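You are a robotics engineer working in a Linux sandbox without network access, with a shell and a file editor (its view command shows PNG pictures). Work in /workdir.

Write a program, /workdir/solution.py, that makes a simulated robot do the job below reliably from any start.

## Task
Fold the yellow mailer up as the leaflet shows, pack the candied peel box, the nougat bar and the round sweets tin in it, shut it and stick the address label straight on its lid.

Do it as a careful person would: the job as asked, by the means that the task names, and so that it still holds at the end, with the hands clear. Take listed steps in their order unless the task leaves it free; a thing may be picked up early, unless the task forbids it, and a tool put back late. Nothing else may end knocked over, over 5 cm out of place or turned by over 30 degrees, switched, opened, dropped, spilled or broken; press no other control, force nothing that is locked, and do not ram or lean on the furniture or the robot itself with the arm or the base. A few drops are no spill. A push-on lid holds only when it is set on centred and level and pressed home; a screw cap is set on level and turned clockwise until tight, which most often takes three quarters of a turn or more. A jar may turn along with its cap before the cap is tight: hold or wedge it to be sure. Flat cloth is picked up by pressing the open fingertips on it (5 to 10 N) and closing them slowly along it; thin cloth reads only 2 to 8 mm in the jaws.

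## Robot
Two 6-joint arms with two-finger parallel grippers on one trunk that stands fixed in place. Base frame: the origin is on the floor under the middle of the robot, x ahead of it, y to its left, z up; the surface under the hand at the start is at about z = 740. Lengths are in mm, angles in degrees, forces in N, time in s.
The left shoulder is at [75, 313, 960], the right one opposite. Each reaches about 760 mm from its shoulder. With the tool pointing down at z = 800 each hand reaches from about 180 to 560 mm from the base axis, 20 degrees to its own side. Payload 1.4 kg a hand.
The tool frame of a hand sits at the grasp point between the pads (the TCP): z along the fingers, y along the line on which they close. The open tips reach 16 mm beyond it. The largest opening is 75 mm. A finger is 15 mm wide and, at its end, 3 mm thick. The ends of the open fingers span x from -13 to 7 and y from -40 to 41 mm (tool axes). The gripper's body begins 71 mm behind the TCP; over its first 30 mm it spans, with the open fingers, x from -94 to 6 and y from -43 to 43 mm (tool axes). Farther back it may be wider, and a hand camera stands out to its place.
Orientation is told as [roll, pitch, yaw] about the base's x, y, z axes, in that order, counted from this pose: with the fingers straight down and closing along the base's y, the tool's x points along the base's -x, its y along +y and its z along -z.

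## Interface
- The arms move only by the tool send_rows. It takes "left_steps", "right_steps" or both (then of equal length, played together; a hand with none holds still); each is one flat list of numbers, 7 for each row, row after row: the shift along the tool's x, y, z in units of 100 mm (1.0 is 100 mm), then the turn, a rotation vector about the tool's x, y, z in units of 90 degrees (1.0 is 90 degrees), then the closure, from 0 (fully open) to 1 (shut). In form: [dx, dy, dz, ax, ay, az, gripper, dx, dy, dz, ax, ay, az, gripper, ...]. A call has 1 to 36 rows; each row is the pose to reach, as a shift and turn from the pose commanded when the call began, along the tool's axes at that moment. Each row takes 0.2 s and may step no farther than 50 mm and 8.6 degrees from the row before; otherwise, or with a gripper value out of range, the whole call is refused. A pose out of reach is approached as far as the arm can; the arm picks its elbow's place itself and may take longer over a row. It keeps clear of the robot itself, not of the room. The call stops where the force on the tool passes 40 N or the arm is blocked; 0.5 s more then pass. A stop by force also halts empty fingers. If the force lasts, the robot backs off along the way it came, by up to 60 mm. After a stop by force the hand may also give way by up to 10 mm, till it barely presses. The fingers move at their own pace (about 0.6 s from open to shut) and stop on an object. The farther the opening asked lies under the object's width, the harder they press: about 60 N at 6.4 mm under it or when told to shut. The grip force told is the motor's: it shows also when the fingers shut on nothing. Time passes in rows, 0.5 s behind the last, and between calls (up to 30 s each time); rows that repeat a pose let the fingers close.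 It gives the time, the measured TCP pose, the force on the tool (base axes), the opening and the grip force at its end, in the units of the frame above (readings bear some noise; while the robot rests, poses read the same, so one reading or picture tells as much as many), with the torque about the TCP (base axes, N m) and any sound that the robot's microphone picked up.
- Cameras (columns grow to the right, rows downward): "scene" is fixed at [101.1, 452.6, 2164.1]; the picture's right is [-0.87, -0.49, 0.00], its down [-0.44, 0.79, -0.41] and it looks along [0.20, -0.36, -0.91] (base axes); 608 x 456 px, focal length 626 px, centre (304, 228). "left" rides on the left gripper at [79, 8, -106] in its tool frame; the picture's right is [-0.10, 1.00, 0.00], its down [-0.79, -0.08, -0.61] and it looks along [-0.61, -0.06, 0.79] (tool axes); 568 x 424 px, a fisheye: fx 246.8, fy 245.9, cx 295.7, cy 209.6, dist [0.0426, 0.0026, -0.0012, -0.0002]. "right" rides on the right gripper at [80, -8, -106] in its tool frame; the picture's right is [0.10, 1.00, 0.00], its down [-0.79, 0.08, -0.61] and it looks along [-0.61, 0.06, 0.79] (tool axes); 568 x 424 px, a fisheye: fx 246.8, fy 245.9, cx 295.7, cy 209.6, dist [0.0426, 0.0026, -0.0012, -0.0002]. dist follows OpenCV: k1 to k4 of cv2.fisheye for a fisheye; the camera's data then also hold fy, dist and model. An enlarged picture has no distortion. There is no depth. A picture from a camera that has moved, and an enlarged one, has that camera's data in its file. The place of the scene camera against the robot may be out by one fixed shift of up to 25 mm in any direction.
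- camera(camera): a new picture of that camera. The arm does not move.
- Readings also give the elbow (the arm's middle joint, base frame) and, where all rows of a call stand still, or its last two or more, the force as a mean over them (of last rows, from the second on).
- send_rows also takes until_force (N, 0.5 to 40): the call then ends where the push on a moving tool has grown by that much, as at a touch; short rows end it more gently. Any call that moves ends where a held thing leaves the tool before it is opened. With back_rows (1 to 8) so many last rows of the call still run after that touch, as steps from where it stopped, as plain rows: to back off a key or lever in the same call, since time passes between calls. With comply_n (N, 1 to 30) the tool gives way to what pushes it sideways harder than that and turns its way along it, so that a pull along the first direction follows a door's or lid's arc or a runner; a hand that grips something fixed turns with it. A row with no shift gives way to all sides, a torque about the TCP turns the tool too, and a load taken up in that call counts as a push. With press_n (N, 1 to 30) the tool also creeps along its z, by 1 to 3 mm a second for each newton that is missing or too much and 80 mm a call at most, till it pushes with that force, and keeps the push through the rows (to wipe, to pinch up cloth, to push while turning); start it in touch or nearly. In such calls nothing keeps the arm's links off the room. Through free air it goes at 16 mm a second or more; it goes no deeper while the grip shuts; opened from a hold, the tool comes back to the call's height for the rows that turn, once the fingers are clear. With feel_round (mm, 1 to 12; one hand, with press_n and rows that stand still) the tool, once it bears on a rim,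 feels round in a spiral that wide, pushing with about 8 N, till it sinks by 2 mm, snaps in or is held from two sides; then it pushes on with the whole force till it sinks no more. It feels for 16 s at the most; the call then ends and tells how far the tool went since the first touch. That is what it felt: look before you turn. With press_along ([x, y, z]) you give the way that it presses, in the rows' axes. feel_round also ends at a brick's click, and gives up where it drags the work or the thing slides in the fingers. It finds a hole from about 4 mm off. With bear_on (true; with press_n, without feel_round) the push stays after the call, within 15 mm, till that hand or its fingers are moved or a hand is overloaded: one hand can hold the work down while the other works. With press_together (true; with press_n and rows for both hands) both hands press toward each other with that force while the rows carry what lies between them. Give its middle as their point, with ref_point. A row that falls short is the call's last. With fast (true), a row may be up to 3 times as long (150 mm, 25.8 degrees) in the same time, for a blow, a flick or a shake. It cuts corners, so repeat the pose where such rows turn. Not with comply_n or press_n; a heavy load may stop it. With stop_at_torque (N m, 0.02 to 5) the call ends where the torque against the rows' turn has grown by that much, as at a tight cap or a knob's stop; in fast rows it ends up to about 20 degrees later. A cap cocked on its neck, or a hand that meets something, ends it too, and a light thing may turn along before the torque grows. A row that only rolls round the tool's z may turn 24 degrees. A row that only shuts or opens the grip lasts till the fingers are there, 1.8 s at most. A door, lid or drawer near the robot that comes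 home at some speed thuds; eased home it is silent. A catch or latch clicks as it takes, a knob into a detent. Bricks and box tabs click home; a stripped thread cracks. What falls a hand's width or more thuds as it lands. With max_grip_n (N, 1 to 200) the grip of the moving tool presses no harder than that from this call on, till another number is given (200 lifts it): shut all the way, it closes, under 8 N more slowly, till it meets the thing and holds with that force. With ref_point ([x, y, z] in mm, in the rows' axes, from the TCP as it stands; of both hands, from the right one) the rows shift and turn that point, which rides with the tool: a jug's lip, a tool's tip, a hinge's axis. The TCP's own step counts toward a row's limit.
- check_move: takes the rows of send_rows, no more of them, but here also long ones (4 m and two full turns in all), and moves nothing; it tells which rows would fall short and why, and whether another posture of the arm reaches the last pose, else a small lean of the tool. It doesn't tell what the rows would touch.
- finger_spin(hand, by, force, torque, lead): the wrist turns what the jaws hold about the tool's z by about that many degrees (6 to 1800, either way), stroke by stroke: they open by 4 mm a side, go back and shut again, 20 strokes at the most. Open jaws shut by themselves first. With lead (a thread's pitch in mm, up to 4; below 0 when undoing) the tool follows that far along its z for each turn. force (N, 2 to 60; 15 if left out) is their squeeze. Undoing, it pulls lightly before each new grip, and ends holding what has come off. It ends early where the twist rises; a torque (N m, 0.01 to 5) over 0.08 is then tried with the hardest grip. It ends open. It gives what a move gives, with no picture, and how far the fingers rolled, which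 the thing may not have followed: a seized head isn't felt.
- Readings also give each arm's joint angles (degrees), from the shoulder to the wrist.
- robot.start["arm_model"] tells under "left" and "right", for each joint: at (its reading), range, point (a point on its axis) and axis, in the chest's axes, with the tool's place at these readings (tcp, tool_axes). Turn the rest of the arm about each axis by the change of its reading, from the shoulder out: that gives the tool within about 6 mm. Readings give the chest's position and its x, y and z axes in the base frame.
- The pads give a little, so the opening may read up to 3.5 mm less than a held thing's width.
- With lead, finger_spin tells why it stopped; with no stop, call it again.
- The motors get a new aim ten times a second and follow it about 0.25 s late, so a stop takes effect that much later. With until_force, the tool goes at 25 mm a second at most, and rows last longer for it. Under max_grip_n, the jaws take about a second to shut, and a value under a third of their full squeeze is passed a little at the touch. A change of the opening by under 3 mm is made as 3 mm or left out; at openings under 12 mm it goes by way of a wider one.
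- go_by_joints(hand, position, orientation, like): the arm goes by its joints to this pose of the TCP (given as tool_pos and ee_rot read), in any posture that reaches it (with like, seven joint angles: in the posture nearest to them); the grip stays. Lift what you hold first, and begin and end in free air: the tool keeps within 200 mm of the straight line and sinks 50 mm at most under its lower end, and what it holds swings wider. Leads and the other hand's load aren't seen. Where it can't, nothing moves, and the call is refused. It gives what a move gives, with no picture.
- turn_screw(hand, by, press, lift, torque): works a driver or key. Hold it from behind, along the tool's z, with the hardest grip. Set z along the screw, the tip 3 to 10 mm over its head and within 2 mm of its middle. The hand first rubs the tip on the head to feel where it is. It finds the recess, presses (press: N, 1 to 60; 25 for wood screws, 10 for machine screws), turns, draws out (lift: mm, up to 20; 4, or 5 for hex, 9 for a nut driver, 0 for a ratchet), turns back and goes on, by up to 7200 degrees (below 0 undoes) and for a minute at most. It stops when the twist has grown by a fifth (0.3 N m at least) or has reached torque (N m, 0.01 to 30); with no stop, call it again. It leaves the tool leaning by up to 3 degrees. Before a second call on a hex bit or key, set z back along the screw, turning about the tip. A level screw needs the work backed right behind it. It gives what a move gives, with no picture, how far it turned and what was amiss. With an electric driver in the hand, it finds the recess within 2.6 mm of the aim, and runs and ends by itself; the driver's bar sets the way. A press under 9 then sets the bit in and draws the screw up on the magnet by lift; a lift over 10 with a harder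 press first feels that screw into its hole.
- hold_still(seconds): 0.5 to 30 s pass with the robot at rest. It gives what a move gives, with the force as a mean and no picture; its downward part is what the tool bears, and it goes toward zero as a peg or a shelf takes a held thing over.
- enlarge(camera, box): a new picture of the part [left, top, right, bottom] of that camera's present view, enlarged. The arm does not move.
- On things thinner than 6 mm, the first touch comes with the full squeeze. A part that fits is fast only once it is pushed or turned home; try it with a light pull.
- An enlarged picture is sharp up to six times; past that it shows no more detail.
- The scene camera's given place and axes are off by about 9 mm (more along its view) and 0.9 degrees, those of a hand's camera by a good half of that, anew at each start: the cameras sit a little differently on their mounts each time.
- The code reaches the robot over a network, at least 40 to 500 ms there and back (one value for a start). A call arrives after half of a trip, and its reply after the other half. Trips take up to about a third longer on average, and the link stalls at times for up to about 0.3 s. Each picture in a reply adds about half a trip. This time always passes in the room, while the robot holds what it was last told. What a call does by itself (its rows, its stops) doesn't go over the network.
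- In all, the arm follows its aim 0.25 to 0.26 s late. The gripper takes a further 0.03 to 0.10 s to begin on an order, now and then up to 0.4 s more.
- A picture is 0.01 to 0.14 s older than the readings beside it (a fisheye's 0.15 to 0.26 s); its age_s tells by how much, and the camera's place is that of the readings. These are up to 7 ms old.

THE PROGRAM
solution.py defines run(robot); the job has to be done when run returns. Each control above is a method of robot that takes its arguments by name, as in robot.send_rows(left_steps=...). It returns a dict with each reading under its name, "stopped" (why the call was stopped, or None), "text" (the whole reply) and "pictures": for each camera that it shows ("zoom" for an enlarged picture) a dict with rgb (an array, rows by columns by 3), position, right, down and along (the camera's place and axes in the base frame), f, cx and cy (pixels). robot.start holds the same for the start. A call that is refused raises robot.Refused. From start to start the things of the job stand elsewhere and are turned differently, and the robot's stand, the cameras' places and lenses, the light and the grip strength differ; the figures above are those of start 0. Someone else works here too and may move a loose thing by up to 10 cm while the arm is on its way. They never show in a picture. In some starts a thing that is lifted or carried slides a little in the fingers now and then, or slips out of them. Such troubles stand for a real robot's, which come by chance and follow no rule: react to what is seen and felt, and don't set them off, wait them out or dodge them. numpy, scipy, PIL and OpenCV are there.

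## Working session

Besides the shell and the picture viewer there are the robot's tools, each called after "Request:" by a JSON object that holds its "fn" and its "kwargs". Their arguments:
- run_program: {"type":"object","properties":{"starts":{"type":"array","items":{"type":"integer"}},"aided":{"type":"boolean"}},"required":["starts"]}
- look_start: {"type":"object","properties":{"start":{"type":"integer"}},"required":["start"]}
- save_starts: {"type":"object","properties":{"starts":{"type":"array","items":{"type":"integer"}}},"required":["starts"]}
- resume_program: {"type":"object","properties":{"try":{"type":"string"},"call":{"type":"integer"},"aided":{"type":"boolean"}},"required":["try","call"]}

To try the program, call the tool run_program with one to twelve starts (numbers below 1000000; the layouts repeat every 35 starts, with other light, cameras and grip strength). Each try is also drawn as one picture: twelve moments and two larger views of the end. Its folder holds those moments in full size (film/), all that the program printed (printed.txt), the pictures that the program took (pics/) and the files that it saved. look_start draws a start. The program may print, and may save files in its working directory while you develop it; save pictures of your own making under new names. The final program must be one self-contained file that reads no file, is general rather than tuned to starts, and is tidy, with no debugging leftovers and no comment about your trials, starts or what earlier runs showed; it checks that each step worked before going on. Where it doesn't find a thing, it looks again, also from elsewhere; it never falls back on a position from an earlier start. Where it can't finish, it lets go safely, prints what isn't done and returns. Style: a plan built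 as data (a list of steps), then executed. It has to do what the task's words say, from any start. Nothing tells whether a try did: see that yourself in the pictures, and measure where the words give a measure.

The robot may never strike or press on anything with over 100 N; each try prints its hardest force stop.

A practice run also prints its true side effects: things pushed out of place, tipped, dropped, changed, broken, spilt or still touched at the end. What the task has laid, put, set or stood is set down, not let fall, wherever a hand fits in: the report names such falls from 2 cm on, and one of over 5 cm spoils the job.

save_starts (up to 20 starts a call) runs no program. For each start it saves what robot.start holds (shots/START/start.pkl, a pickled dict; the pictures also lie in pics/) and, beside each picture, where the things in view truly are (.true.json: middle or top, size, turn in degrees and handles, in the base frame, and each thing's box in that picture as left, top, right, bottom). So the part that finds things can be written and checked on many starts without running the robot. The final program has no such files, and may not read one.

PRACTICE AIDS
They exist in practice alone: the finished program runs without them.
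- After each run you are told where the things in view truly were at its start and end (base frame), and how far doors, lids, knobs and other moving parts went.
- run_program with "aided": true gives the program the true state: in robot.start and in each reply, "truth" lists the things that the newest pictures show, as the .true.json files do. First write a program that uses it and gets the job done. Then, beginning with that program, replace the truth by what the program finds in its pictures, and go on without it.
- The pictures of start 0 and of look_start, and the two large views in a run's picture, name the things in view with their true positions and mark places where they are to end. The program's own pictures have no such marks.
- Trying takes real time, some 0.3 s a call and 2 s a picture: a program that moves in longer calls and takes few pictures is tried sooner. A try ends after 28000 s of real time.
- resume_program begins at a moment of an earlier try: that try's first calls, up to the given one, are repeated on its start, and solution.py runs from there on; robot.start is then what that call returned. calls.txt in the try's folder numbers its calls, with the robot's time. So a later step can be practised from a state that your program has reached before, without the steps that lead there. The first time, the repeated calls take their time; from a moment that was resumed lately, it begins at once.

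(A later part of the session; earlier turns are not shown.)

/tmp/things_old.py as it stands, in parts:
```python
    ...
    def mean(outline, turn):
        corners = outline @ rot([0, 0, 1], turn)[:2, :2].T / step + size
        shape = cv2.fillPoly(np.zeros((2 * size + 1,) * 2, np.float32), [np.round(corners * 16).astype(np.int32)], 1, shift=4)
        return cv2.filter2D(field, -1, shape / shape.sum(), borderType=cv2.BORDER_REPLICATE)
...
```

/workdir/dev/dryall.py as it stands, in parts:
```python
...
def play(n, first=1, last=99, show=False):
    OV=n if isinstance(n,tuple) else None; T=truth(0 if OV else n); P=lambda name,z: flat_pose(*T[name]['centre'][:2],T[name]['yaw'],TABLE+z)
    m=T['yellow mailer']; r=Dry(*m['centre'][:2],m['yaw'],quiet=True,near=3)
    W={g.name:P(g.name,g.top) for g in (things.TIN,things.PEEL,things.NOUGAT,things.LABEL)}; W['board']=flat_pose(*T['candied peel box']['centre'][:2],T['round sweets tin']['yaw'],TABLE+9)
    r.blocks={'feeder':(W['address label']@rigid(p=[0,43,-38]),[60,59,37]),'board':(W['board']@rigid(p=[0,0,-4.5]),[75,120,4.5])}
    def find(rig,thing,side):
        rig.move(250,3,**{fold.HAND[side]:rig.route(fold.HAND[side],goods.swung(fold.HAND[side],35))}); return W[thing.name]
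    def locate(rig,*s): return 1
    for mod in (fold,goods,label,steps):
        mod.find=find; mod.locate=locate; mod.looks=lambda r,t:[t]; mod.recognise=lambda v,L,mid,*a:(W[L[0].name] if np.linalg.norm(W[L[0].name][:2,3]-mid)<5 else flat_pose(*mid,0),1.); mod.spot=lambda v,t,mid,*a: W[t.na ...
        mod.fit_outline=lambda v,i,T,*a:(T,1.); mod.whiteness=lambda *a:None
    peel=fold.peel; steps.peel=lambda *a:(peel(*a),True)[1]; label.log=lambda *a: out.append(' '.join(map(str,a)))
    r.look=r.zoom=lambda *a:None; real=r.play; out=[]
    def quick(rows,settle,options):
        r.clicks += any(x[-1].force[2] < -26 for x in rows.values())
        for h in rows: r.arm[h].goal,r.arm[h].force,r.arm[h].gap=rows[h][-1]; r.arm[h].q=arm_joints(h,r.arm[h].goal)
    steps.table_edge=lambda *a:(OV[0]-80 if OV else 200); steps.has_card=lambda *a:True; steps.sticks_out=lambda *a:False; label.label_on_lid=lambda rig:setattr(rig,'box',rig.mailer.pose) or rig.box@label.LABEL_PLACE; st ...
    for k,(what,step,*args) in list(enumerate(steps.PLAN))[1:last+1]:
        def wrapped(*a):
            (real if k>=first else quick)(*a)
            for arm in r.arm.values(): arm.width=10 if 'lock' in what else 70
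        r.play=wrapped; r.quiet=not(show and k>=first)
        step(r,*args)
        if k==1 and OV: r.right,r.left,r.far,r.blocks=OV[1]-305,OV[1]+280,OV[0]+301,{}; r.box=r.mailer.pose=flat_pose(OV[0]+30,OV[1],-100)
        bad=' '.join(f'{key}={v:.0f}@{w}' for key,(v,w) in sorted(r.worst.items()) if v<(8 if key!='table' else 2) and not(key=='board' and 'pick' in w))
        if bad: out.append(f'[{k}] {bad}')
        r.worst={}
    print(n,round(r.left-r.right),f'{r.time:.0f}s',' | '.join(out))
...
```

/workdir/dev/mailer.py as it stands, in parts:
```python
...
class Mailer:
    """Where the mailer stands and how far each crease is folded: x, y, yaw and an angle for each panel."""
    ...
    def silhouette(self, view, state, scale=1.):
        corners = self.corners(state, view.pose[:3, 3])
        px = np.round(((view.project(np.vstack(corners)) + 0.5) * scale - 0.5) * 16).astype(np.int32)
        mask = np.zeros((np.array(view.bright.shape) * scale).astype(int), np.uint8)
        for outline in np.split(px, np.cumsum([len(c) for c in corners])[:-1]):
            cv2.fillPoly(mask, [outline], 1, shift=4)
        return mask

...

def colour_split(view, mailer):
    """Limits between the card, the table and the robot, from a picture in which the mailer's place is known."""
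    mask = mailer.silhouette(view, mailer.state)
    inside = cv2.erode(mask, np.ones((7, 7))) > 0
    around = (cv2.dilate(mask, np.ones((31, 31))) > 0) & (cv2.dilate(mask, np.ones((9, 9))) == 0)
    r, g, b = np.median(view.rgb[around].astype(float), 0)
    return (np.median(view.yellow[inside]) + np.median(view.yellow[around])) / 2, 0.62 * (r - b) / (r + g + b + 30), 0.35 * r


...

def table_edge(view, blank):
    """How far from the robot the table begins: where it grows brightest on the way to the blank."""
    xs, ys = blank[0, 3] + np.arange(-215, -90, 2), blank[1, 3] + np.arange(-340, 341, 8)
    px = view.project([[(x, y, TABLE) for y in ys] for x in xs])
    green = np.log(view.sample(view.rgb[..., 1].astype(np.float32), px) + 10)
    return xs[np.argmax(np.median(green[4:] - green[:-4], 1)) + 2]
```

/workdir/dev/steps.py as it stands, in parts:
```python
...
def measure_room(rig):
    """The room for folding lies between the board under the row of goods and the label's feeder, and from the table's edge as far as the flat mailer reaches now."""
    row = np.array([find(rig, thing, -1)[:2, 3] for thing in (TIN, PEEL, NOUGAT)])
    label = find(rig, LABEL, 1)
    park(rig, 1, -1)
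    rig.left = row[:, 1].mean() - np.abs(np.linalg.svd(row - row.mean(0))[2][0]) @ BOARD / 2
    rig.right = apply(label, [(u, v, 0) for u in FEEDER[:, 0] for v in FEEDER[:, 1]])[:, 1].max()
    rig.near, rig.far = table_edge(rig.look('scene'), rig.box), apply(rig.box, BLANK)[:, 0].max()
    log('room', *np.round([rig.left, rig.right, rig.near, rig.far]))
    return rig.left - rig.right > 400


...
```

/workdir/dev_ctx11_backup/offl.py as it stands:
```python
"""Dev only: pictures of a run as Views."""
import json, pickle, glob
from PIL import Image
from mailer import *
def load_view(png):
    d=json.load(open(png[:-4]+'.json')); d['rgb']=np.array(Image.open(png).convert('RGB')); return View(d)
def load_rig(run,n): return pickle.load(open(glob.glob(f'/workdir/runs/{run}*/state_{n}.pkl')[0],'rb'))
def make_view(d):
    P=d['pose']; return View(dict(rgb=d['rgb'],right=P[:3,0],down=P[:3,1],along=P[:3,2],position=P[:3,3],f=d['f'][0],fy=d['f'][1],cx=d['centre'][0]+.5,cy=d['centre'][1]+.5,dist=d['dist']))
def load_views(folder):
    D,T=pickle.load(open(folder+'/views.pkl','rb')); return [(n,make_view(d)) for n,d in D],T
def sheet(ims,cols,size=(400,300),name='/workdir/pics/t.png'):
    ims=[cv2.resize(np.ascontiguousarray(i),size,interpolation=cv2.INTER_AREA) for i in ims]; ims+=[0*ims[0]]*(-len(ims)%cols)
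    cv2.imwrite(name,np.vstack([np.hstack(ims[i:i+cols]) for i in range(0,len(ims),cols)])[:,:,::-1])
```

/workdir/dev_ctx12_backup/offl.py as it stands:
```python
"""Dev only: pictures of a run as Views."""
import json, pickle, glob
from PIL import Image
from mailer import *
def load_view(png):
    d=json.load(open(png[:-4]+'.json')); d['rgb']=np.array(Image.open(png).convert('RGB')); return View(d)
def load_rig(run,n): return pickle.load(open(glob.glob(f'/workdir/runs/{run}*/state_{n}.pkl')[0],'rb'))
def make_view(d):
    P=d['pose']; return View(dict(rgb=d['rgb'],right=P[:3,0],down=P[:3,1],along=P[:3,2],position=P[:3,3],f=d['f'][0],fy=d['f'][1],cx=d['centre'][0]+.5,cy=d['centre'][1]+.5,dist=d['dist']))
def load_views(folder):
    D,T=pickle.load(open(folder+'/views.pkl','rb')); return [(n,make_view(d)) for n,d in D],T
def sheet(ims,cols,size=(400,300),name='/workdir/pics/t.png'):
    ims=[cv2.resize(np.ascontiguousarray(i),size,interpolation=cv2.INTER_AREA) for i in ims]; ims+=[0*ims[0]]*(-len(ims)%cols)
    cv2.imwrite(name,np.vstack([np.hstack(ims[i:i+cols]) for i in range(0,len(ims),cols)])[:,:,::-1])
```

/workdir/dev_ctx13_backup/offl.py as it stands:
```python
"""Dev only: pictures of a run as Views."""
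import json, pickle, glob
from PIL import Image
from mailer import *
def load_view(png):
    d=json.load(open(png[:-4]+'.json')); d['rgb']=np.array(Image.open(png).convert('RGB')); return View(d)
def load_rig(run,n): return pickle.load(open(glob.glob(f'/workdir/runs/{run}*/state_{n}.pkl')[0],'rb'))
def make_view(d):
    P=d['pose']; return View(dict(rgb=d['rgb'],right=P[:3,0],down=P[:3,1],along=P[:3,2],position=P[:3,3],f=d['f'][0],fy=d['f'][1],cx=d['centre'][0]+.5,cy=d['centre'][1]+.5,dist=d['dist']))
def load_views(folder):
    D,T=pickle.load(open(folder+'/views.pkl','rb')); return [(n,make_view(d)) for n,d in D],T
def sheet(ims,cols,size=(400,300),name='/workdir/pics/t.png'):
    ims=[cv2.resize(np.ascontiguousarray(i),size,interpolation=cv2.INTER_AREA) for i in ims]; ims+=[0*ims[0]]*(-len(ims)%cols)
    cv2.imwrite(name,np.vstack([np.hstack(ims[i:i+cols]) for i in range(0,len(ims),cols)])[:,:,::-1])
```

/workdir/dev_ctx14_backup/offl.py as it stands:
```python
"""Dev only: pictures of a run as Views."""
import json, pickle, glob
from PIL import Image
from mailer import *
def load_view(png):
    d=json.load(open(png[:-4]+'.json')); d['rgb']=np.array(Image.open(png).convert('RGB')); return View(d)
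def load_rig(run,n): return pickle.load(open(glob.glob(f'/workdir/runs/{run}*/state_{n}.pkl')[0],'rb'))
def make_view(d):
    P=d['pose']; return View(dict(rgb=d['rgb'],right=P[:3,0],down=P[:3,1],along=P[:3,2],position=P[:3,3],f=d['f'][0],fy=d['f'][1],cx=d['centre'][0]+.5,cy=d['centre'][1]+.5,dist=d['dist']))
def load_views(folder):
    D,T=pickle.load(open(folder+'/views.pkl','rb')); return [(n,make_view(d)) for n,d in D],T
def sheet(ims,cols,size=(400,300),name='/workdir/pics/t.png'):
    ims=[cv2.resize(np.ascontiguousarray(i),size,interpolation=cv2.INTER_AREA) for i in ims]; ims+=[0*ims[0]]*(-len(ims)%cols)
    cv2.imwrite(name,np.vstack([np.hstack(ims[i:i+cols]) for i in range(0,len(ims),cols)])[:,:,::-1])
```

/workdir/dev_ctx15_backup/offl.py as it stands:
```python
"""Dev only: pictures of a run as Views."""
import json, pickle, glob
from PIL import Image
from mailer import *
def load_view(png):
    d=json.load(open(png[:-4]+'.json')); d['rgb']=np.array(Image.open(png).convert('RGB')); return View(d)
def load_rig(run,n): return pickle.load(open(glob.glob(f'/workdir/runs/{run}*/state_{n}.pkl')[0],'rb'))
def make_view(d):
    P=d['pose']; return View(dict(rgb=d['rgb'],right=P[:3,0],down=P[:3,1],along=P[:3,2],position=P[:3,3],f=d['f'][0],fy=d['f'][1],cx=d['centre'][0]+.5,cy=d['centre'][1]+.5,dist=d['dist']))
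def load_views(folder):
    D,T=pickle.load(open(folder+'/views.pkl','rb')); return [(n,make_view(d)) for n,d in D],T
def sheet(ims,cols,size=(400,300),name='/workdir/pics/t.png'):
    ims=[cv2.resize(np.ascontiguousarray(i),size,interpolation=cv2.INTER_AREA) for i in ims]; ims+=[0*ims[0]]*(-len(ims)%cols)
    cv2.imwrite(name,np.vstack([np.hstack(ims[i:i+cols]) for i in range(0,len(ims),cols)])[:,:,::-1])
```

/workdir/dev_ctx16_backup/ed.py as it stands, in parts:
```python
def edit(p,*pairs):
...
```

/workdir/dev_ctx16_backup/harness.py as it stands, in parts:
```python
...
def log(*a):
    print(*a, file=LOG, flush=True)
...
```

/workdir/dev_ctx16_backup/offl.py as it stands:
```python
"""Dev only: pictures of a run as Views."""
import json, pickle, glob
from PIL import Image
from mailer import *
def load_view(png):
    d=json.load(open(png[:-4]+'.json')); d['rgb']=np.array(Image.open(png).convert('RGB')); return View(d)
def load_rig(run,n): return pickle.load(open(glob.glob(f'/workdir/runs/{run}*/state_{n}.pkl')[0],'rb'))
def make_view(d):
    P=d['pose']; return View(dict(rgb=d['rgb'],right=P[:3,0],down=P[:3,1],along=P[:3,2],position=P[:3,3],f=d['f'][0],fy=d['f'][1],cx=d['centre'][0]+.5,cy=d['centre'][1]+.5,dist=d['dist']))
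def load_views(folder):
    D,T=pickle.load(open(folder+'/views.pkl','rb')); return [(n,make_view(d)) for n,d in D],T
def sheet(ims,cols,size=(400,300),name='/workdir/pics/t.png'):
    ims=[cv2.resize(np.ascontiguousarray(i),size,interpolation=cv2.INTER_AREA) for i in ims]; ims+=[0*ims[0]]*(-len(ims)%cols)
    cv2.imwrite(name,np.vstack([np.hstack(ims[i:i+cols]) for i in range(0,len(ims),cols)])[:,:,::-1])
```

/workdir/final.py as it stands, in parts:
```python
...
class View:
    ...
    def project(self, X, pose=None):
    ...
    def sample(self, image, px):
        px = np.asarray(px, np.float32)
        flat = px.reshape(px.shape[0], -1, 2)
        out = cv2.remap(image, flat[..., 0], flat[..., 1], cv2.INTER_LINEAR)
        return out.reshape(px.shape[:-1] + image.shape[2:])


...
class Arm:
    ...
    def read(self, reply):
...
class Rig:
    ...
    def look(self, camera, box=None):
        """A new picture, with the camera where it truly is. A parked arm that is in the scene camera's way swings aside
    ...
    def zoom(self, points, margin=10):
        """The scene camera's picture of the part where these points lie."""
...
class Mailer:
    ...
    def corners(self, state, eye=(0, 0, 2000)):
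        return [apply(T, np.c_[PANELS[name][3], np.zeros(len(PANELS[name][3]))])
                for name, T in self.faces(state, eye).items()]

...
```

```bash
cd /workdir && python3 - <<'E'
import sys; sys.path.insert(0,'dev')
from ed import edit
s=open('dev/mailer.py').read()
i=s.index('def table_edge')
s=s[:i]+'''def table_edge(view, blank):
    """How far from the robot the table begins: at the straight edge, short of the blank, beyond which it is brighter and has the wood's hue."""
    xs, ys = blank[0, 3] + np.arange(-226, -70, 2), np.arange(-340, 341, 8)
    wood = np.median(view.yellow[surroundings(Mailer(blank).silhouette(view, Mailer(blank).state))])
    green, edges = np.log(view.rgb[..., 1].astype(np.float32) + 10), []
    for slant in np.linspace(-0.06, 0.06, 7):
        px = view.project([[(x + slant * y, blank[1, 3] + y, TABLE) for y in ys] for x in xs])
        light, wooden = view.sample(green, px), view.sample(view.yellow, px) > wood - 0.08
        edges += [(np.median(light[k:k + 6].mean(0) - light[k - 6:k].mean(0)) * wooden[k + 2:k + 10].mean() ** 2, xs[k]) for k in range(6, len(xs) - 9)]
    return max(edges)[1]
'''
open('dev/mailer.py','w').write(s)
edit('mailer.py',('''def colour_split(view, mailer):''','''def surroundings(mask):
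    return cv2.dilate(mask, np.ones((31, 31))) > cv2.dilate(mask, np.ones((9, 9)))


def colour_split(view, mailer):'''),('''    around = (cv2.dilate(mask, np.ones((31, 31))) > 0) & (cv2.dilate(mask, np.ones((9, 9))) == 0)
''','''    around = surroundings(mask)
'''),('''def table_edge(view, blank):''','''def table_edge(view, mailer):'''),
("short of the blank","short of the flat mailer"),
("xs, ys = blank[0, 3] + np.arange(-226","xs, ys = mailer.state['x'] + np.arange(-226"),("Mailer(blank).silhouette(view, Mailer(blank).state)","mailer.silhouette(view, mailer.state)"),("blank[1, 3] + y, TABLE","mailer.state['y'] + y, TABLE"))
edit('steps.py',("table_edge(rig.look('scene'), rig.box)","table_edge(rig.look('scene'), rig.mailer)"))
E
sed -i 's/steps.ear_is_in=lambda \*a:True;/steps.ear_is_in=lambda *a:True; Dry.split=None;/' dev/dryall.py
cat > /tmp/a.py <<'E'
import sys,re,os; sys.path.insert(0,'dev')
from offl import *
R=pickle.load(open('/tmp/edge.pkl','rb'))
by={}
for s,p,T,pose in R:
    ps=[p]+([q for q in sorted(glob.glob(os.path.dirname(p)+'/*scene.png'))[2:3] if int(os.path.basename(q)[:3])<100] if 'runs' in p else [])
    es=[]
    for q in ps:
        v=load_view(q); v.pose=pose; es.append(T[0,3]-table_edge(v,Mailer(T)))
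    by.setdefault(s%35,[]).append((s,'runs' in p,es))
for k in sorted(by):
    m=np.median([e for _,_,es in by[k] for e in es])
    print(k,f'{m:.0f}',' '.join(f"{s}{'' if r else '*'}:{e-m:+.0f}" for s,r,es in by[k] for e in es if abs(e-m)>6),end=' | ')
E
python3 /tmp/a.py
```

```text
0 172  | 1 164  | 2 174  | 3 192  | 4 126  | 5 140  | 6 107  | 7 164  | 8 114  | 9 184  | 10 202  | 11 140  | 12 168  | 13 172  | 14 184  | 15 166  | 16 170 51:-80 51:-66 | 17 152  | 18 184  | 19 182  | 20 125  | 21 163  | 22 168  | 23 161  | 24 164  | 25 146  | 26 186  | 27 202  | 28 138 28:-36 28:-36 203*:+10 | 29 123  | 30 178  | 31 172  | 
```

```bash
cd /workdir && sed -n '/^== 12/,$p' runs/092_start219/log.txt | cut -c1-190 | grep -v "^  File\|^    \|bend" | head -70; grep "^room\|^misfit" runs/092_start219/log.txt
```

```text
== 12 set the walls upright call 227 t=506.8 B=80 F=83 box=407,47,-93,t0 lfe=92 rI=14
230 roll l:(-141,-10,85) e(-1,1,3) L(-49,-30) w59.9 f4 | B=80 F=83 box=407,47,-93,t0 lI=38 lO=59 lT=8.4 lbe=83 lfe=92 
231 roll l:(-86,-18,83) e(1,-2,4) L(-50,-31) w74.7 f2 | B=80 F=83 box=407,47,-93,t0 lI=38 lO=89 lT=8.0 lbe=89 lfe=92 
232 roll l:(-66,-17,61) e(1,-1,2) L(-31,-30) w64.2 f2 | B=79 F=83 box=407,47,-93,t0 lI=81 lO=90 lT=18 lbe=90 lfe=92 
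233 roll l:(-70,-15,45) e(0,-3,-0) L(-16,-30) w53.6 f3 | B=79 F=83 box=407,47,-93,t0 lI=111 lO=89 lT=16 lbe=89 lfe=92 
   !234 send_rows stopped in row 5 (left hand): the held thing left the tool; the commanded pose is now the measured one []
236 roll l:(-81,-8,29) e(0,-4,-0) L(-1,-29) w22.6 f5 | B=79 F=83 box=407,47,-93,t0 lI=124 lO=90 lT=40 lbe=90 lfe=90 
238 press 3 0 0.0 l:(-86,-43,77) e(-1,-2,0) L(0,-27) w8.7 f8 | B=80 F=83 box=407,47,-93,t0 lI=121 lO=90 lT=59 lbe=90 lfe=90 
239 press 3 14 0.0 l:(-85,-43,78) e(-0,-2,1) L(0,-27) w13.9 f8 | B=80 F=83 box=407,47,-93,t0 lI=120 lO=90 lT=57 lbe=90 lfe=90 
   !240 send_rows stopped in row 2 (left hand): the held thing left the tool; the commanded pose is now the measured one []
242 press 3 9.5 0.0 l:(-85,-42,78) e(-0,-1,1) L(0,-27) w8.7 f8 | B=80 F=83 box=408,47,-93,t0 lI=120 lO=90 lT=59 lbe=90 lfe=90 
243 press 20 None 0.0 l:(-84,-40,78) e(0,1,1) L(-0,-27) w9.7 f23 | B=80 F=83 box=408,47,-93,t0 lI=117 lO=90 lT=63 lbe=90 lfe=90 
244 press 29 9.5 0.0 l:(-83,-40,75) e(2,1,-2) L(-0,-27) w9.7 f29 | B=80 F=83 box=407,47,-93,t0 lI=114 lO=90 lT=65 lbe=90 lfe=90 
245 press 30 9.5 0.0 l:(-83,-40,75) e(2,1,-2) L(-0,-27) w9.5 f30 | B=81 F=83 box=407,47,-93,t0 lI=112 lO=90 lT=67 lbe=90 lfe=90 
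246 press 31 9.5 0.0 l:(-83,-40,75) e(2,1,-2) L(-0,-27) w9.3 f30 | B=81 F=83 box=407,47,-93,t0 lI=111 lO=90 lT=69 lbe=90 lfe=90 
247 press 31 9.5 0.0 l:(-83,-39,74) e(2,2,-3) L(-0,-27) w9.3 f30 | B=81 F=83 box=407,47,-93,t0 lI=109 lO=90 lT=71 lbe=90 lfe=90 
248 press 32 13 0.0 l:(-82,-39,74) e(3,2,-3) L(-0,-27) w12.9 f29 | B=82 F=83 box=407,47,-93,t0 lI=99 lO=90 lT=80 lbe=90 lfe=89 
   !249 send_rows None ['heard: click, click']
249 press 33 13 0.0 l:(-82,-39,73) e(3,2,-4) L(-0,-27) w12.9 f31 | B=82 F=84 box=407,47,-93,t0 lI=98 lO=90 lT=81 lbe=90 lfe=89 
250 press 32 13 0.0 l:(-82,-39,73) e(3,2,-4) L(-0,-27) w12.9 f30 | B=83 F=85 box=407,47,-93,t0 lI=91 lO=90 lT=88 lbe=89 lfe=89 
251 press 3 None 0.0 l:(-85,-41,75) e(-0,0,-2) L(0,-27) w13.5 f1 | B=87 F=87 box=407,47,-93,t0 lI=91 lO=90 lT=89 lbe=90 lfe=90 
254 SEE 0.91 x=407 y=57 yaw=-92 B=88 | B=88 F=88 box=407,47,-93,t0 lI=91 lO=90 lT=89 lbe=90 lfe=90
257 press 22 None 4 l:(-80,-38,76) e(5,3,-1) L(2,-27) w9.1 f22 | B=88 F=88 box=409,119,-92,t0 lI=92 lO=90 lT=88 lbe=90 lfe=90 
258 SEE 0.92 x=407 y=127 yaw=-91 B=88 | B=88 F=88 box=409,119,-92,t0 lI=92 lO=90 lT=88 lbe=90 lfe=90
== 13 roll and lock the left side wall call 258 t=572.0 B=88 F=88 box=409,119,-92,t0 lI=92 lO=90 lT=88 lbe=90 lfe=90
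   miss 259 {'right': array([10.,  4., 10.])}
268 ear off r:(172,12,86) e(-3,12,1) L(50,-11) w0.0 f2 | F=88 box=409,119,-92,t0 lI=92 lO=90 lT=88 lbe=90 lfe=90 rI=14 
270 SEE 0.93 x=407 y=129 yaw=-92 F=88 rfe=71 | B=88 F=88 box=409,119,-92,t0 lI=92 lO=90 lT=88 lbe=90 lfe=90 rfe=86
ear rfe 0.03964247 0.2920923
== 14 fold the right front ear in call 271 t=595.7 B=88 F=88 box=409,119,-92,t0 lI=92 lO=90 lT=88 lbe=90 lfe=90 rfe=86
281 ear off r:(174,11,82) e(-1,11,-3) L(50,-9) w0.0 f1 | B=88 F=88 box=409,119,-92,t0 lI=92 lO=90 lT=89 lbe=90 lfe=90 rI=14 
283 SEE 0.95 x=399 y=128 yaw=-90 B=86 rbe=108 | B=88 F=88 box=409,119,-92,t0 lI=92 lO=90 lT=89 lbe=90 lfe=90 rfe=86
ear rbe 0.042615052 0.25921178
== 15 fold the right back ear in call 284 t=621.0 B=88 F=88 box=409,119,-92,t0 lI=92 lO=90 lT=89 lbe=90 lfe=90 rfe=86
289 roll r:(138,-9,86) e(-2,2,4) L(49,-30) w60.2 f2 | box=410,122,-91,t0 lI=91 lO=90 lT=89 lbe=90 lfe=90 rI=29 rO=63 rT=7.4 rfe=86 
290 roll r:(85,-14,86) e(-2,2,7) L(50,-31) w74.9 f3 | box=410,122,-91,t0 lI=91 lO=90 lT=89 lbe=90 lfe=90 rI=30 rO=90 rT=7.7 rbe=94 rfe=90 
291 roll r:(63,-14,65) e(-4,2,6) L(32,-31) w64.8 f3 | box=410,122,-91,t0 lI=91 lO=90 lT=89 lbe=90 lfe=90 rI=46 rO=90 rT=46 rbe=94 rfe=90 
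292 roll r:(66,-11,49) e(-4,1,4) L(16,-30) w53.0 f4 | box=410,122,-91,t0 lI=91 lO=90 lT=89 lbe=90 lfe=90 rI=49 rO=88 rT=77 rbe=94 rfe=89 
293 roll r:(75,-5,37) e(-6,-1,8) L(2,-30) w21.9 f5 | box=410,122,-91,t0 lI=91 lO=90 lT=89 lbe=90 lfe=90 rI=66 rO=89 rT=96 rbe=89 rfe=89 
295 press 3 0 0.0 r:(78,-46,101) e(-6,-5,24) L(2,-27) w18.6 f17 | box=410,122,-91,t0 lI=91 lO=90 lT=89 lbe=90 lfe=90 rI=80 rO=89 rT=86 rbe=90 rfe=89 
FAILED Traceback (most recent call last):
ctl.Trouble: the tabs of a side wall did not click into the base

FAILED 16 Traceback (most recent call last):
ctl.Trouble: the tabs of a side wall did not click into the base

== stopped call 295 t=643.1 box=410,122,-91,t0 lI=91 lO=90 lT=89 lbe=90 lfe=90 rI=80 rO=89 rT=86 rbe=90 rfe=89
misfit [1.9 0.9 0.3 1.9 2.1 1.  1.  2.  2.  1.6 0.4 2.5 1.7 1.1 1.  2.1] 2
room 323.0 -201.0 237.0 728.0
```

```bash
cd /workdir && ls runs/092_start219/film; grep -n "^29[0-9]\|^ *29[0-9]" runs/092_start219/calls.txt | cut -c1-250 | head -8; cat dev/harness.py | sed -n 75,121p; python3 - <<'E'
import sys; sys.path.insert(0,'dev')
from offl import *
fs=sorted(glob.glob('runs/092_start219/film/*.png'))
print([Image.open(f).size for f in fs[-3:]])
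E
```

```text
00_0s.png
01_26s.png
02_67s.png
03_95s.png
04_118s.png
05_149s.png
06_203s.png
07_258s.png
08_323s.png
09_418s.png
10_544s.png
11_661s.png
290:290 633.7 s send_rows
291:291 635.6 s send_rows
292:292 637.2 s send_rows
293:293 638.8 s send_rows
294:294 640.7 s send_rows
295:295 643.1 s send_rows
296:296 644.7 s send_rows
297:297 646.5 s send_rows
def seen(rig, name='', pic=True, hands=(), **spans):
    from mailer import locate
    t = time.process_time(); q = locate(rig, **spans); s = rig.mailer.state
    log(f'{rig.robot.n} SEE {name} {q} {time.process_time()-t:.1f}s', ' '.join(f'{k}={s[k]:.1f}' for k in ['x', 'y', 'yaw', *spans]), '|', angles(rig.robot.truth))
    if pic: overlay(rig, name, hands)
def attach(rig):
    from mailer import Mailer, colour_split
    from kin import apply
    rig.mailer = Mailer(rig.box)
    rig.split = colour_split(rig.zoom(np.vstack(rig.mailer.corners(rig.mailer.state)), 14), rig.mailer); log('split', rig.split)

def note_sight(rig, spans, share):
    s = rig.mailer.state
    log(f'{rig.robot.n} SEE {share:.2f}', ' '.join(f'{k}={s[k]:.0f}' for k in ['x', 'y', 'yaw', *spans]), '|', angles(rig.robot.truth))
    v = rig.view; pickle.dump((dict(rgb=v.rgb, pose=v.pose, f=v.f, centre=v.centre, dist=v.dist), dict(s), spans, rig.split, rig.robot.truth), open(f'see_{rig.robot.n:04d}.pkl', 'wb'))
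def true_thing(rig, name):
    return ' '.join(f"{t['centre'][0]:.0f},{t['centre'][1]:.0f},{t['foot_top_z'][0]:.0f}-{t['foot_top_z'][1]:.0f},y{t['yaw']:.0f},t{t['tilt']}" for t in rig.robot.truth or [] if t['name'].endswith(name) and 'foot_top_z' in t)
def note_thing(rig, what, thing, pose, likeness):
    rig.watch = thing.name
    log(f'{rig.robot.n} THING {what} {thing.name[-6:]} {likeness:.2f}', ','.join(f'{x:.0f}' for x in (*pose[:3, 3], np.degrees(np.arctan2(pose[1, 0], pose[0, 0])))), '|', true_thing(rig, thing.name))
def execute(robot, Rig, PLAN, state=None, stop=99, tries=4, before=None):
    rig = start(robot, Rig, state); rig.__dict__.setdefault('done', 0)
    try:
        if before: before(rig)
        for k in range(rig.done, min(len(PLAN), stop)):
            what, step, *args = PLAN[k]
            import steps; steps.carry_out(rig, step, args, tries)
            rig.done = k + 1; rig.watch = None; save(rig, f'{k} {what}')
        print('all done')
    except Exception as e:
        log('FAILED', rig.done, traceback.format_exc()); print('stopped', rig.done, repr(e)[:100]); save(rig, 'stopped'); import steps; steps.let_go(rig)
    return rig
def find_state(robot, prefix):
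    """The saved state of that run which belongs to the moment where this resumed try begins."""
    import re
    best = (9, None)
    for f in glob.glob(f'/workdir/runs/{prefix}*/log.txt'):
        for n, t in re.findall(r'^== .*call (\d+) t=([\d.]+)', open(f).read(), re.M):
            if abs(float(t) - robot.start['time_s']) < 8:
                old = pickle.load(open(f.replace('log.txt', f'state_{n}.pkl'), 'rb'))
                d = sum(np.abs(np.array(old.reply[h + '_joint angles']) - robot.start[h + '_joint angles']).sum() for h in ('left', 'right')) + abs(float(t) - robot.start['time_s'])
                best = min(best, (d, (f.split('/')[-2], int(n))))
    return best[1]
def note_miss(rig, misses):
    if LOG and max(misses.values()) > 13: log(f'   miss {rig.robot.n}', {h: rig.arm[h].lag.round() for h in misses})
def keep_view(rig, v, name):
    pickle.dump((dict(rgb=v.rgb, pose=v.pose, f=v.f, centre=v.centre, dist=v.dist), dict(rig.mailer.state), {}, rig.split, rig.robot.truth), open(f'view_{rig.robot.n:04d}_{name}.pkl', 'wb'))
[(640, 400), (640, 400), (640, 400)]
```

```bash
cd /workdir && cat > solution.py <<'E'
import sys,pickle; sys.path.insert(0,'/workdir/dev')
from offl import *
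def run(robot):
    rig=pickle.load(open('/workdir/runs/092_start219/state_295.pkl','rb')); rig.robot=robot
    ims=[rig.zoom(np.vstack(rig.mailer.corners(rig.mailer.state)),20).rgb,rig.look('right').rgb,rig.look('left').rgb]
    sheet(ims,3,(560,424),'t.png')
E
```

```text
(no output)
```

Request:
{"fn": "resume_program", "kwargs": {"try": "092_start219", "call": 295}}

```text
start 219: the program ran to its end; ended at 644 s after 3 calls; force stops 0; side effects: parcel right side is still touched; parcel right inner is still touched; parcel left side is still touched; parcel left inner is still touched; parcel left roll is still touched; picture: runs/093_start219/film.png
truly, at the start (base frame, mm): yellow mailer middle [435.0, 34.0, 741.0], turned -84.0 degrees; candied peel box middle [438.0, 418.0, 757.0], turned -110.0 degrees; yellow mailer inside top [439.0, 34.0, 743.0], turned -84.0 degrees; nougat bar middle [515.0, 396.0, 757.0], turned -103.0 degrees; round sweets tin middle [361.0, 440.0, 757.0], turned -106.0 degrees; address label middle [381.0, -294.0, 815.0], turned -79.0 degrees; label feeder middle [423.0, -286.0, 777.0], turned -79.0 degrees; yellow mailer left inner wall middle [412.0, 237.0, 741.0], turned to 0.0 degrees (shut 90.0, open 0.0); yellow mailer left front ear middle [334.0, 132.0, 741.0], turned to -0.0 degrees (shut 90.0, open 0.0); yellow mailer left wall top middle [416.0, 198.0, 741.0], turned to 0.0 degrees (shut 90.0, open 0.0); yellow mailer left outer wall middle [421.0, 158.0, 741.0], turned to -0.0 degrees (shut 90.0, open 0.0); order board middle [438.0, 418.0, 744.0], turned -106.0 degrees; yellow mailer right inner wall middle [458.0, -169.0, 741.0], turned to 0.0 degrees (shut 90.0, open 0.0); yellow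 mailer left back ear middle [511.0, 152.0, 741.0], turned to 0.0 degrees (shut 90.0, open 0.0); yellow mailer right wall top middle [453.0, -130.0, 741.0], turned to 0.0 degrees (shut 90.0, open 0.0); yellow mailer front wall middle [345.0, 24.0, 741.0], turned to 0.0 degrees (shut 90.0, open 0.0)
truly, at the end (base frame, mm): yellow mailer middle [410.0, 122.0, 741.0], turned -91.0 degrees; candied peel box middle [438.0, 418.0, 757.0], turned -110.0 degrees; yellow mailer inside top [414.0, 122.0, 743.0], turned -91.0 degrees; nougat bar middle [515.0, 396.0, 757.0], turned -103.0 degrees; round sweets tin middle [361.0, 440.0, 757.0], turned -106.0 degrees; address label middle [381.0, -294.0, 815.0], turned -79.0 degrees; yellow mailer left outer wall middle [412.0, 210.0, 778.0], turned to 90.3 degrees (shut 90.0, open 0.0); yellow mailer right front ear middle [377.0, 37.0, 777.0], turned to 89.4 degrees (shut 90.0, open 0.0); yellow mailer left inner wall middle [412.0, 203.0, 779.0], turned to 91.2 degrees (shut 90.0, open 0.0); yellow mailer right inner wall middle [409.0, 48.0, 780.0], turned to 80.3 degrees (shut 90.0, open 0.0); yellow mailer right outer wall middle [409.0, 33.0, 778.0], turned to 89.2 degrees (shut 90.0, open 0.0); yellow mailer left front ear middle [381.0, 207.0, 777.0], turned to 90.0 degrees (shut 90.0, open 0.0); yellow mailer right wall top middle [409.0, 36.0, 815.0], turned to 86.2 degrees (shut 90.0, open 0.0); yellow mailer left wall top middle [412.0, 206.0, 815.0], turned to 89.2 degrees (shut 90.0, open 0.0); yellow mailer front wall middle [355.0, 123.0, 778.0], turned to 87.9 degrees (shut 90.0, open 0.0); yellow mailer back wall middle [466.0, 121.0, 778.0], turned to 87.8 degrees (shut 90.0, open 0.0)
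truly, parts that move: yellow mailer left inner wall turns from 90 (shut) to 0 (open) degrees: 0 at the start, 0 to 124.6 on the way, 91.2 at the end; yellow mailer left front ear turns from 90 (shut) to 0 (open) degrees: -0 at the start, -6.1 to 163.7 on the way, 90 at the end; yellow mailer left wall top turns from 90 (shut) to 0 (open) degrees: 0 at the start, -0.6 to 89.2 on the way, 89.2 at the end; yellow mailer left outer wall turns from 90 (shut) to 0 (open) degrees: -0 at the start, -0 to 90.4 on the way, 90.3 at the end; yellow mailer right inner wall turns from 90 (shut) to 0 (open) degrees: 0 at the start, 0 to 80.3 on the way, 80.3 at the end; yellow mailer left back ear turns from 90 (shut) to 0 (open) degrees: 0 at the start, -6.5 to 148 on the way, 90 at the end; yellow mailer right wall top turns from 90 (shut) to 0 (open) degrees: 0 at the start, -0.7 to 96.4 on the way, 86.2 at the end; yellow mailer front wall turns from 90 (shut) to 0 (open) degrees: 0 at the start, 0 to 139.1 on the way, 87.9 at the end
```

View /workdir/runs/093_start219/t.png

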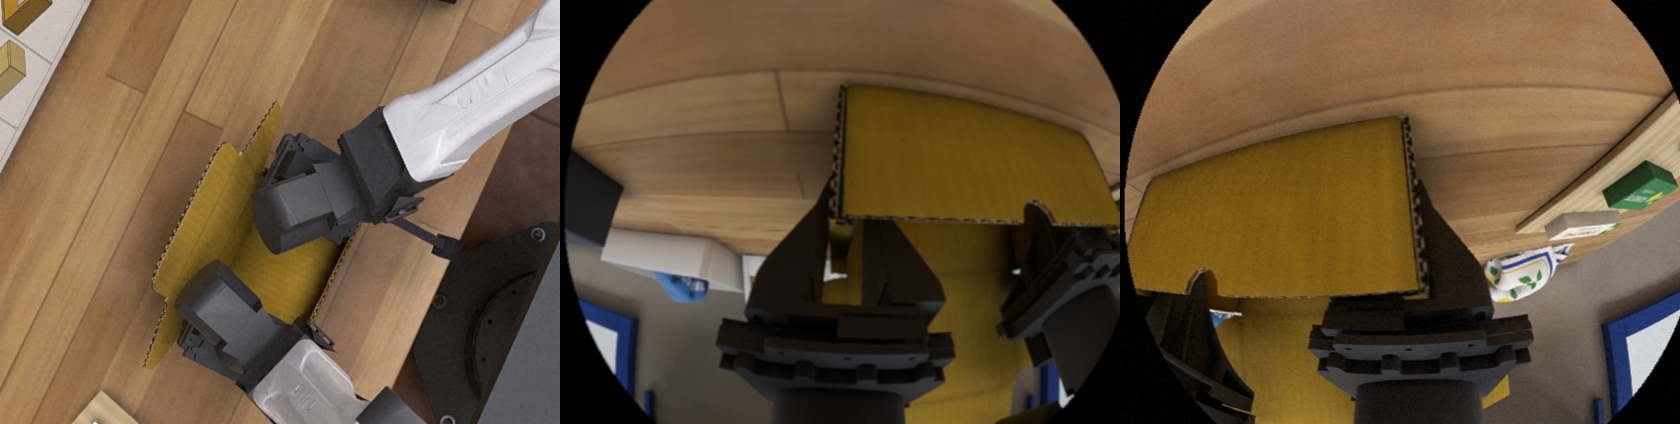

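```bash
cd /workdir && for f in runs/09[12]_*/log.txt; do echo -n "${f:14:3} "; grep -h "press 3 0 0.0 r" $f | head -1 | cut -c17-65 | tr '\n' ' '; grep -h " roll r" $f | tail -3 | awk '{printf "%s ",$4}'; grep -h " roll r" $f | tail -1 | grep -o "box=[^ ]*\|r[IT]=[^ ]*" | tr '\n' ' '; echo; done
```

```text
115 0 r:(84,-42,78) e(-0,-1,1) L(0,-27) w8.6 f6 | box e(-3,0,3) e(-2,-1,3) e(-3,-3,4) box=400,8,-91,t0 rI=132 rT=31 
123 
135 
148 0 r:(85,-42,78) e(1,-1,1) L(-0,-27) w8.7 f4 | box e(-3,2,5) e(-0,1,1) e(-2,-3,6) box=396,-3,-92,t0 rI=133 rT=28 
149 0 r:(79,-46,99) e(-6,-5,22) L(2,-27) w19.0 f17 |  e(-5,1,5) e(-2,1,3) e(-6,-1,6) box=411,123,-91,t0 rI=64 rT=98 
162 0 r:(85,-44,78) e(1,-3,1) L(0,-26) w8.6 f7 | box= e(-3,-1,1) e(-1,-2,-0) e(-2,-5,3) box=409,7,-90,t0 rI=132 rT=31 
28/ 0 r:(85,-45,79) e(0,-4,2) L(0,-26) w8.4 f5 | box= e(-2,-2,3) e(-0,-3,1) e(-2,-7,5) box=423,72,-90,t0 rI=134 rT=27 
30/ 0 r:(85,-43,78) e(1,-2,1) L(0,-27) w8.6 f3 | box= e(-3,-1,2) e(-1,-2,-0) e(-3,-5,4) box=394,11,-90,t0 rI=131 rT=32 
47/ 0 r:(84,-43,76) e(-0,-2,-1) L(0,-27) w8.6 f8 | bo e(-3,-1,3) e(-1,-2,-0) e(-2,-6,4) box=405,16,-89,t0 rI=132 rT=30 
65/ 0 r:(83,-43,77) e(-1,-2,0) L(1,-27) w8.7 f4 | box e(-3,-0,4) e(-1,-2,-0) e(-4,-4,4) box=392,17,-89,t0 rI=132 rT=31 
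123 0 r:(85,-45,76) e(1,-4,-1) L(0,-26) w8.6 f5 | box e(-3,-2,1) e(-0,-3,-2) e(-2,-5,2) box=420,16,-89,t0 rI=131 rT=32 
135 0 r:(84,-44,79) e(-1,-3,2) L(-0,-27) w8.8 f6 | bo e(-4,-2,3) e(-1,-3,-1) e(-3,-6,3) box=391,17,-89,t0 rI=131 rT=33 
210 0 r:(84,-44,78) e(-0,-3,1) L(0,-27) w8.6 f6 | box e(-4,-1,3) e(-3,-3,-1) e(-2,-5,1) box=413,11,-91,t0 rI=131 rT=32 
211 0 r:(83,-43,79) e(-2,-2,2) L(0,-27) w8.7 f5 | box e(-4,-2,3) e(-1,-2,-0) e(-2,-4,2) box=407,24,-89,t0 rI=131 rT=34 
212 0 r:(84,-41,78) e(-0,-0,1) L(-0,-27) w8.6 f3 | bo e(-1,1,2) e(2,0,-1) e(-2,-2,4) box=386,7,-91,t0 rI=132 rT=30 
213 0 r:(83,-43,78) e(-2,-2,1) L(0,-27) w8.5 f6 | box e(-2,1,5) e(1,-1,1) e(-2,-2,3) box=416,8,-92,t0 rI=131 rT=34 
214 0 r:(86,-44,91) e(2,-3,14) L(-0,-27) w8.4 f10 | b e(-1,3,5) e(-1,1,3) e(-1,-2,6) box=409,172,-92,t0 rI=134 rT=26 
215 0 r:(84,-43,77) e(-0,-2,-0) L(0,-27) w8.3 f5 | bo e(-3,1,4) e(-1,0,2) e(-2,-2,4) box=401,77,-91,t0 rI=132 rT=30 
216 0 r:(85,-43,76) e(0,-2,-1) L(-0,-27) w8.8 f6 | bo e(-3,1,3) e(-2,0,1) e(-3,-4,6) box=404,38,-91,t0 rI=133 rT=28 
217 0 r:(85,-44,78) e(0,-3,1) L(-0,-26) w8.7 f9 | box e(-3,-0,4) e(-1,-1,1) e(-2,-4,5) box=408,0,-91,t0 rI=133 rT=27 
218 
219 0 r:(78,-46,101) e(-6,-5,24) L(2,-27) w18.6 f17 | e(-4,2,6) e(-4,1,4) e(-6,-1,8) box=410,122,-91,t0 rI=66 rT=96 
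```

```bash
cd /workdir && grep -h "press.* r:\|click" runs/091_start149/log.txt | tail -22 | sed 's/|.* rI/| rI/' | cut -c1-150; grep -h "top.*rI\|SEE.*rI=" runs/091_start149/log.txt runs/092_start219/log.txt | head -12| cut -c1-150; for f in runs/0[5-9]*/log.txt; do grep -h " roll r" $f | tail -1 | grep -o "rT=[^ ]*" | awk -F= -v f=$f '$2>45{print f,$0}'; grep -h " roll l" $f | tail -1 | grep -o "lT=[^ ]*" | awk -F= -v f=$f '$2>55{print f,$0}'; done
```

```text
364 press 29 19.8 0.0 r:(76,-41,78) e(-8,0,1) L(3,-27) w21.1 f30 | rI=91 rO=89 rT=79 rbe=89 rfe=89 
365 press 30 19.8 0.0 r:(77,-41,78) e(-8,0,1) L(3,-27) w21.1 f32 | rI=91 rO=89 rT=79 rbe=89 rfe=89 
366 press 29 19.8 0.0 r:(77,-41,77) e(-8,0,0) L(3,-27) w20.7 f32 | rI=91 rO=89 rT=79 rbe=89 rfe=89 
367 press 29 13 0.0 r:(77,-41,77) e(-8,0,0) L(3,-27) w20.4 f31 | rI=92 rO=90 rT=78 rbe=89 rfe=89 
368 press 29 13 0.0 r:(77,-41,77) e(-8,0,0) L(2,-27) w20.1 f31 | rI=93 rO=90 rT=78 rbe=89 rfe=89 
369 press 28 19.0 0.0 r:(77,-41,77) e(-8,0,0) L(2,-27) w20.4 f32 | rI=93 rO=89 rT=78 rbe=89 rfe=89 
370 press 28 19.0 0.0 r:(77,-41,77) e(-8,0,0) L(3,-27) w20.1 f30 | rI=93 rO=89 rT=78 rbe=89 rfe=89 
371 press 29 13 0.0 r:(77,-41,77) e(-8,0,0) L(2,-27) w19.7 f30 | rI=94 rO=90 rT=77 rbe=89 rfe=89 
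372 press 29 13 0.0 r:(77,-41,77) e(-8,0,0) L(2,-27) w19.7 f32 | rI=94 rO=90 rT=77 rbe=89 rfe=90 
373 press 28 0 0.0 r:(77,-41,77) e(-8,0,0) L(2,-27) w19.0 f30 | rI=95 rO=90 rT=76 rbe=90 rfe=90 
374 press 29 0 0.0 r:(77,-41,78) e(-8,0,1) L(2,-27) w19.0 f31 | rI=95 rO=90 rT=76 rbe=90 rfe=90 
375 press 29 13 0.0 r:(77,-41,77) e(-8,0,0) L(2,-27) w18.7 f30 | rI=96 rO=90 rT=76 rbe=90 rfe=90 
376 press 29 13 0.0 r:(77,-41,78) e(-8,0,1) L(2,-27) w18.7 f32 | rI=96 rO=90 rT=75 rbe=90 rfe=90 
377 press 3 None 0.0 r:(81,-40,78) e(-4,1,1) L(2,-27) w13.9 f3 | rI=107 rO=90 rT=69 rbe=90 rfe=90 
378 press 3 0 0.0 r:(82,-41,78) e(-2,0,1) L(1,-27) w8.8 f2 | rI=107 rO=90 rT=73 rbe=90 rfe=90 
379 press 3 14 0.0 r:(84,-42,77) e(-0,-1,0) L(1,-26) w13.9 f3 | rI=103 rO=90 rT=77 rbe=90 rfe=90 
380 press 3 9.200000000000001 0.0 r:(83,-42,76) e(-2,-1,-1) L(1,-26) w10.2 f3 | rI=102 rO=90 rT=78 rbe=90 rfe=90 
   !381 send_rows None ['heard: click, click']
381 press 20 None 0.0 r:(81,-41,78) e(-4,0,1) L(1,-27) w9.9 f22 | rI=91 rO=90 rT=89 rbe=90 rfe=90 
382 press 31 13 0.0 r:(80,-41,77) e(-4,0,0) L(1,-27) w12.6 f31 | rI=90 rO=90 rT=89 rbe=90 rfe=90 
383 press 3 None 0.0 r:(81,-41,76) e(-4,0,-1) L(1,-27) w12.9 f2 | rI=90 rO=90 rT=89 rbe=90 rfe=90 
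635 pressed l:(-92,1,38) e(0,1,3) L(-36,-0) w0.0 f5 r:(90,-2,35) e(-2,-2,-0) L(34,-13) w0.0 f7 | rI=90 rO=90 rT=89 rW=89 rfe=90 381,-294,814-816,y-79,
123 top 35 r:(168,-3,6) e(-0,-3,3) L(-35,1) w65.6 f18 | box=352,76,-93,t0 rI=36 
129 SEE 0.97 x=346 y=85 yaw=-91 rI=14 | box=353,76,-93,t0 lI=21 rI=14
132 SEE 0.97 x=346 y=85 yaw=-91 | box=353,76,-93,t0 lI=21 rI=14
150 SEE 0.98 x=347 y=83 yaw=-91 F=24 | F=22 box=355,74,-92,t0 lI=21 rI=14
153 SEE 0.98 x=347 y=83 yaw=-91 | F=22 box=355,74,-92,t0 lI=21 rI=14
164 SEE 0.98 x=346 y=63 yaw=-89 | box=352,54,-90,t0 lI=21 rI=14
177 SEE 0.98 x=347 y=54 yaw=-91 | box=353,45,-93,t0 lI=20 rI=14
187 top 55 r:(107,53,5) e(-1,1,2) L(-1,-56) w65.3 f28 | B=54 F=22 box=353,45,-92,t1 rI=14 rbe=10 
193 SEE 0.98 x=348 y=54 yaw=-91 B=14 base=15 | box=355,45,-93,t15 lI=20 rI=14
199 SEE 0.97 x=347 y=55 yaw=-91 B=16 | B=16 F=22 box=353,46,-93,t0 rI=14
204 top l:(-37,-29,69) e(1,-1,7) L(-40,1) w0.0 f5 r:(154,-2,6) e(-2,-3,3) L(29,1) w0.0 f30 | B=138 F=22 box=353,46,-93,t0 lbe=-4.1 lid=12 rI=14 rbe=-4
211 SEE 0.97 x=346 y=57 yaw=-91 B=82 lid=1 | box=353,46,-93,t0 lI=20 rI=14
runs/053_start1/log.txt lT=57
runs/055_start0/log.txt lT=66
runs/055_start14/log.txt lT=73
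runs/055_start9/log.txt rT=116
runs/065_start9/log.txt rT=97
runs/069_start9/log.txt rT=97
runs/073_start37/log.txt lT=63
runs/078_start49/log.txt lT=86
runs/082_start45/log.txt lT=74
runs/091_start115/log.txt lT=57
runs/091_start149/log.txt rT=98
runs/092_start135/log.txt lT=63
runs/092_start219/log.txt rT=96
```

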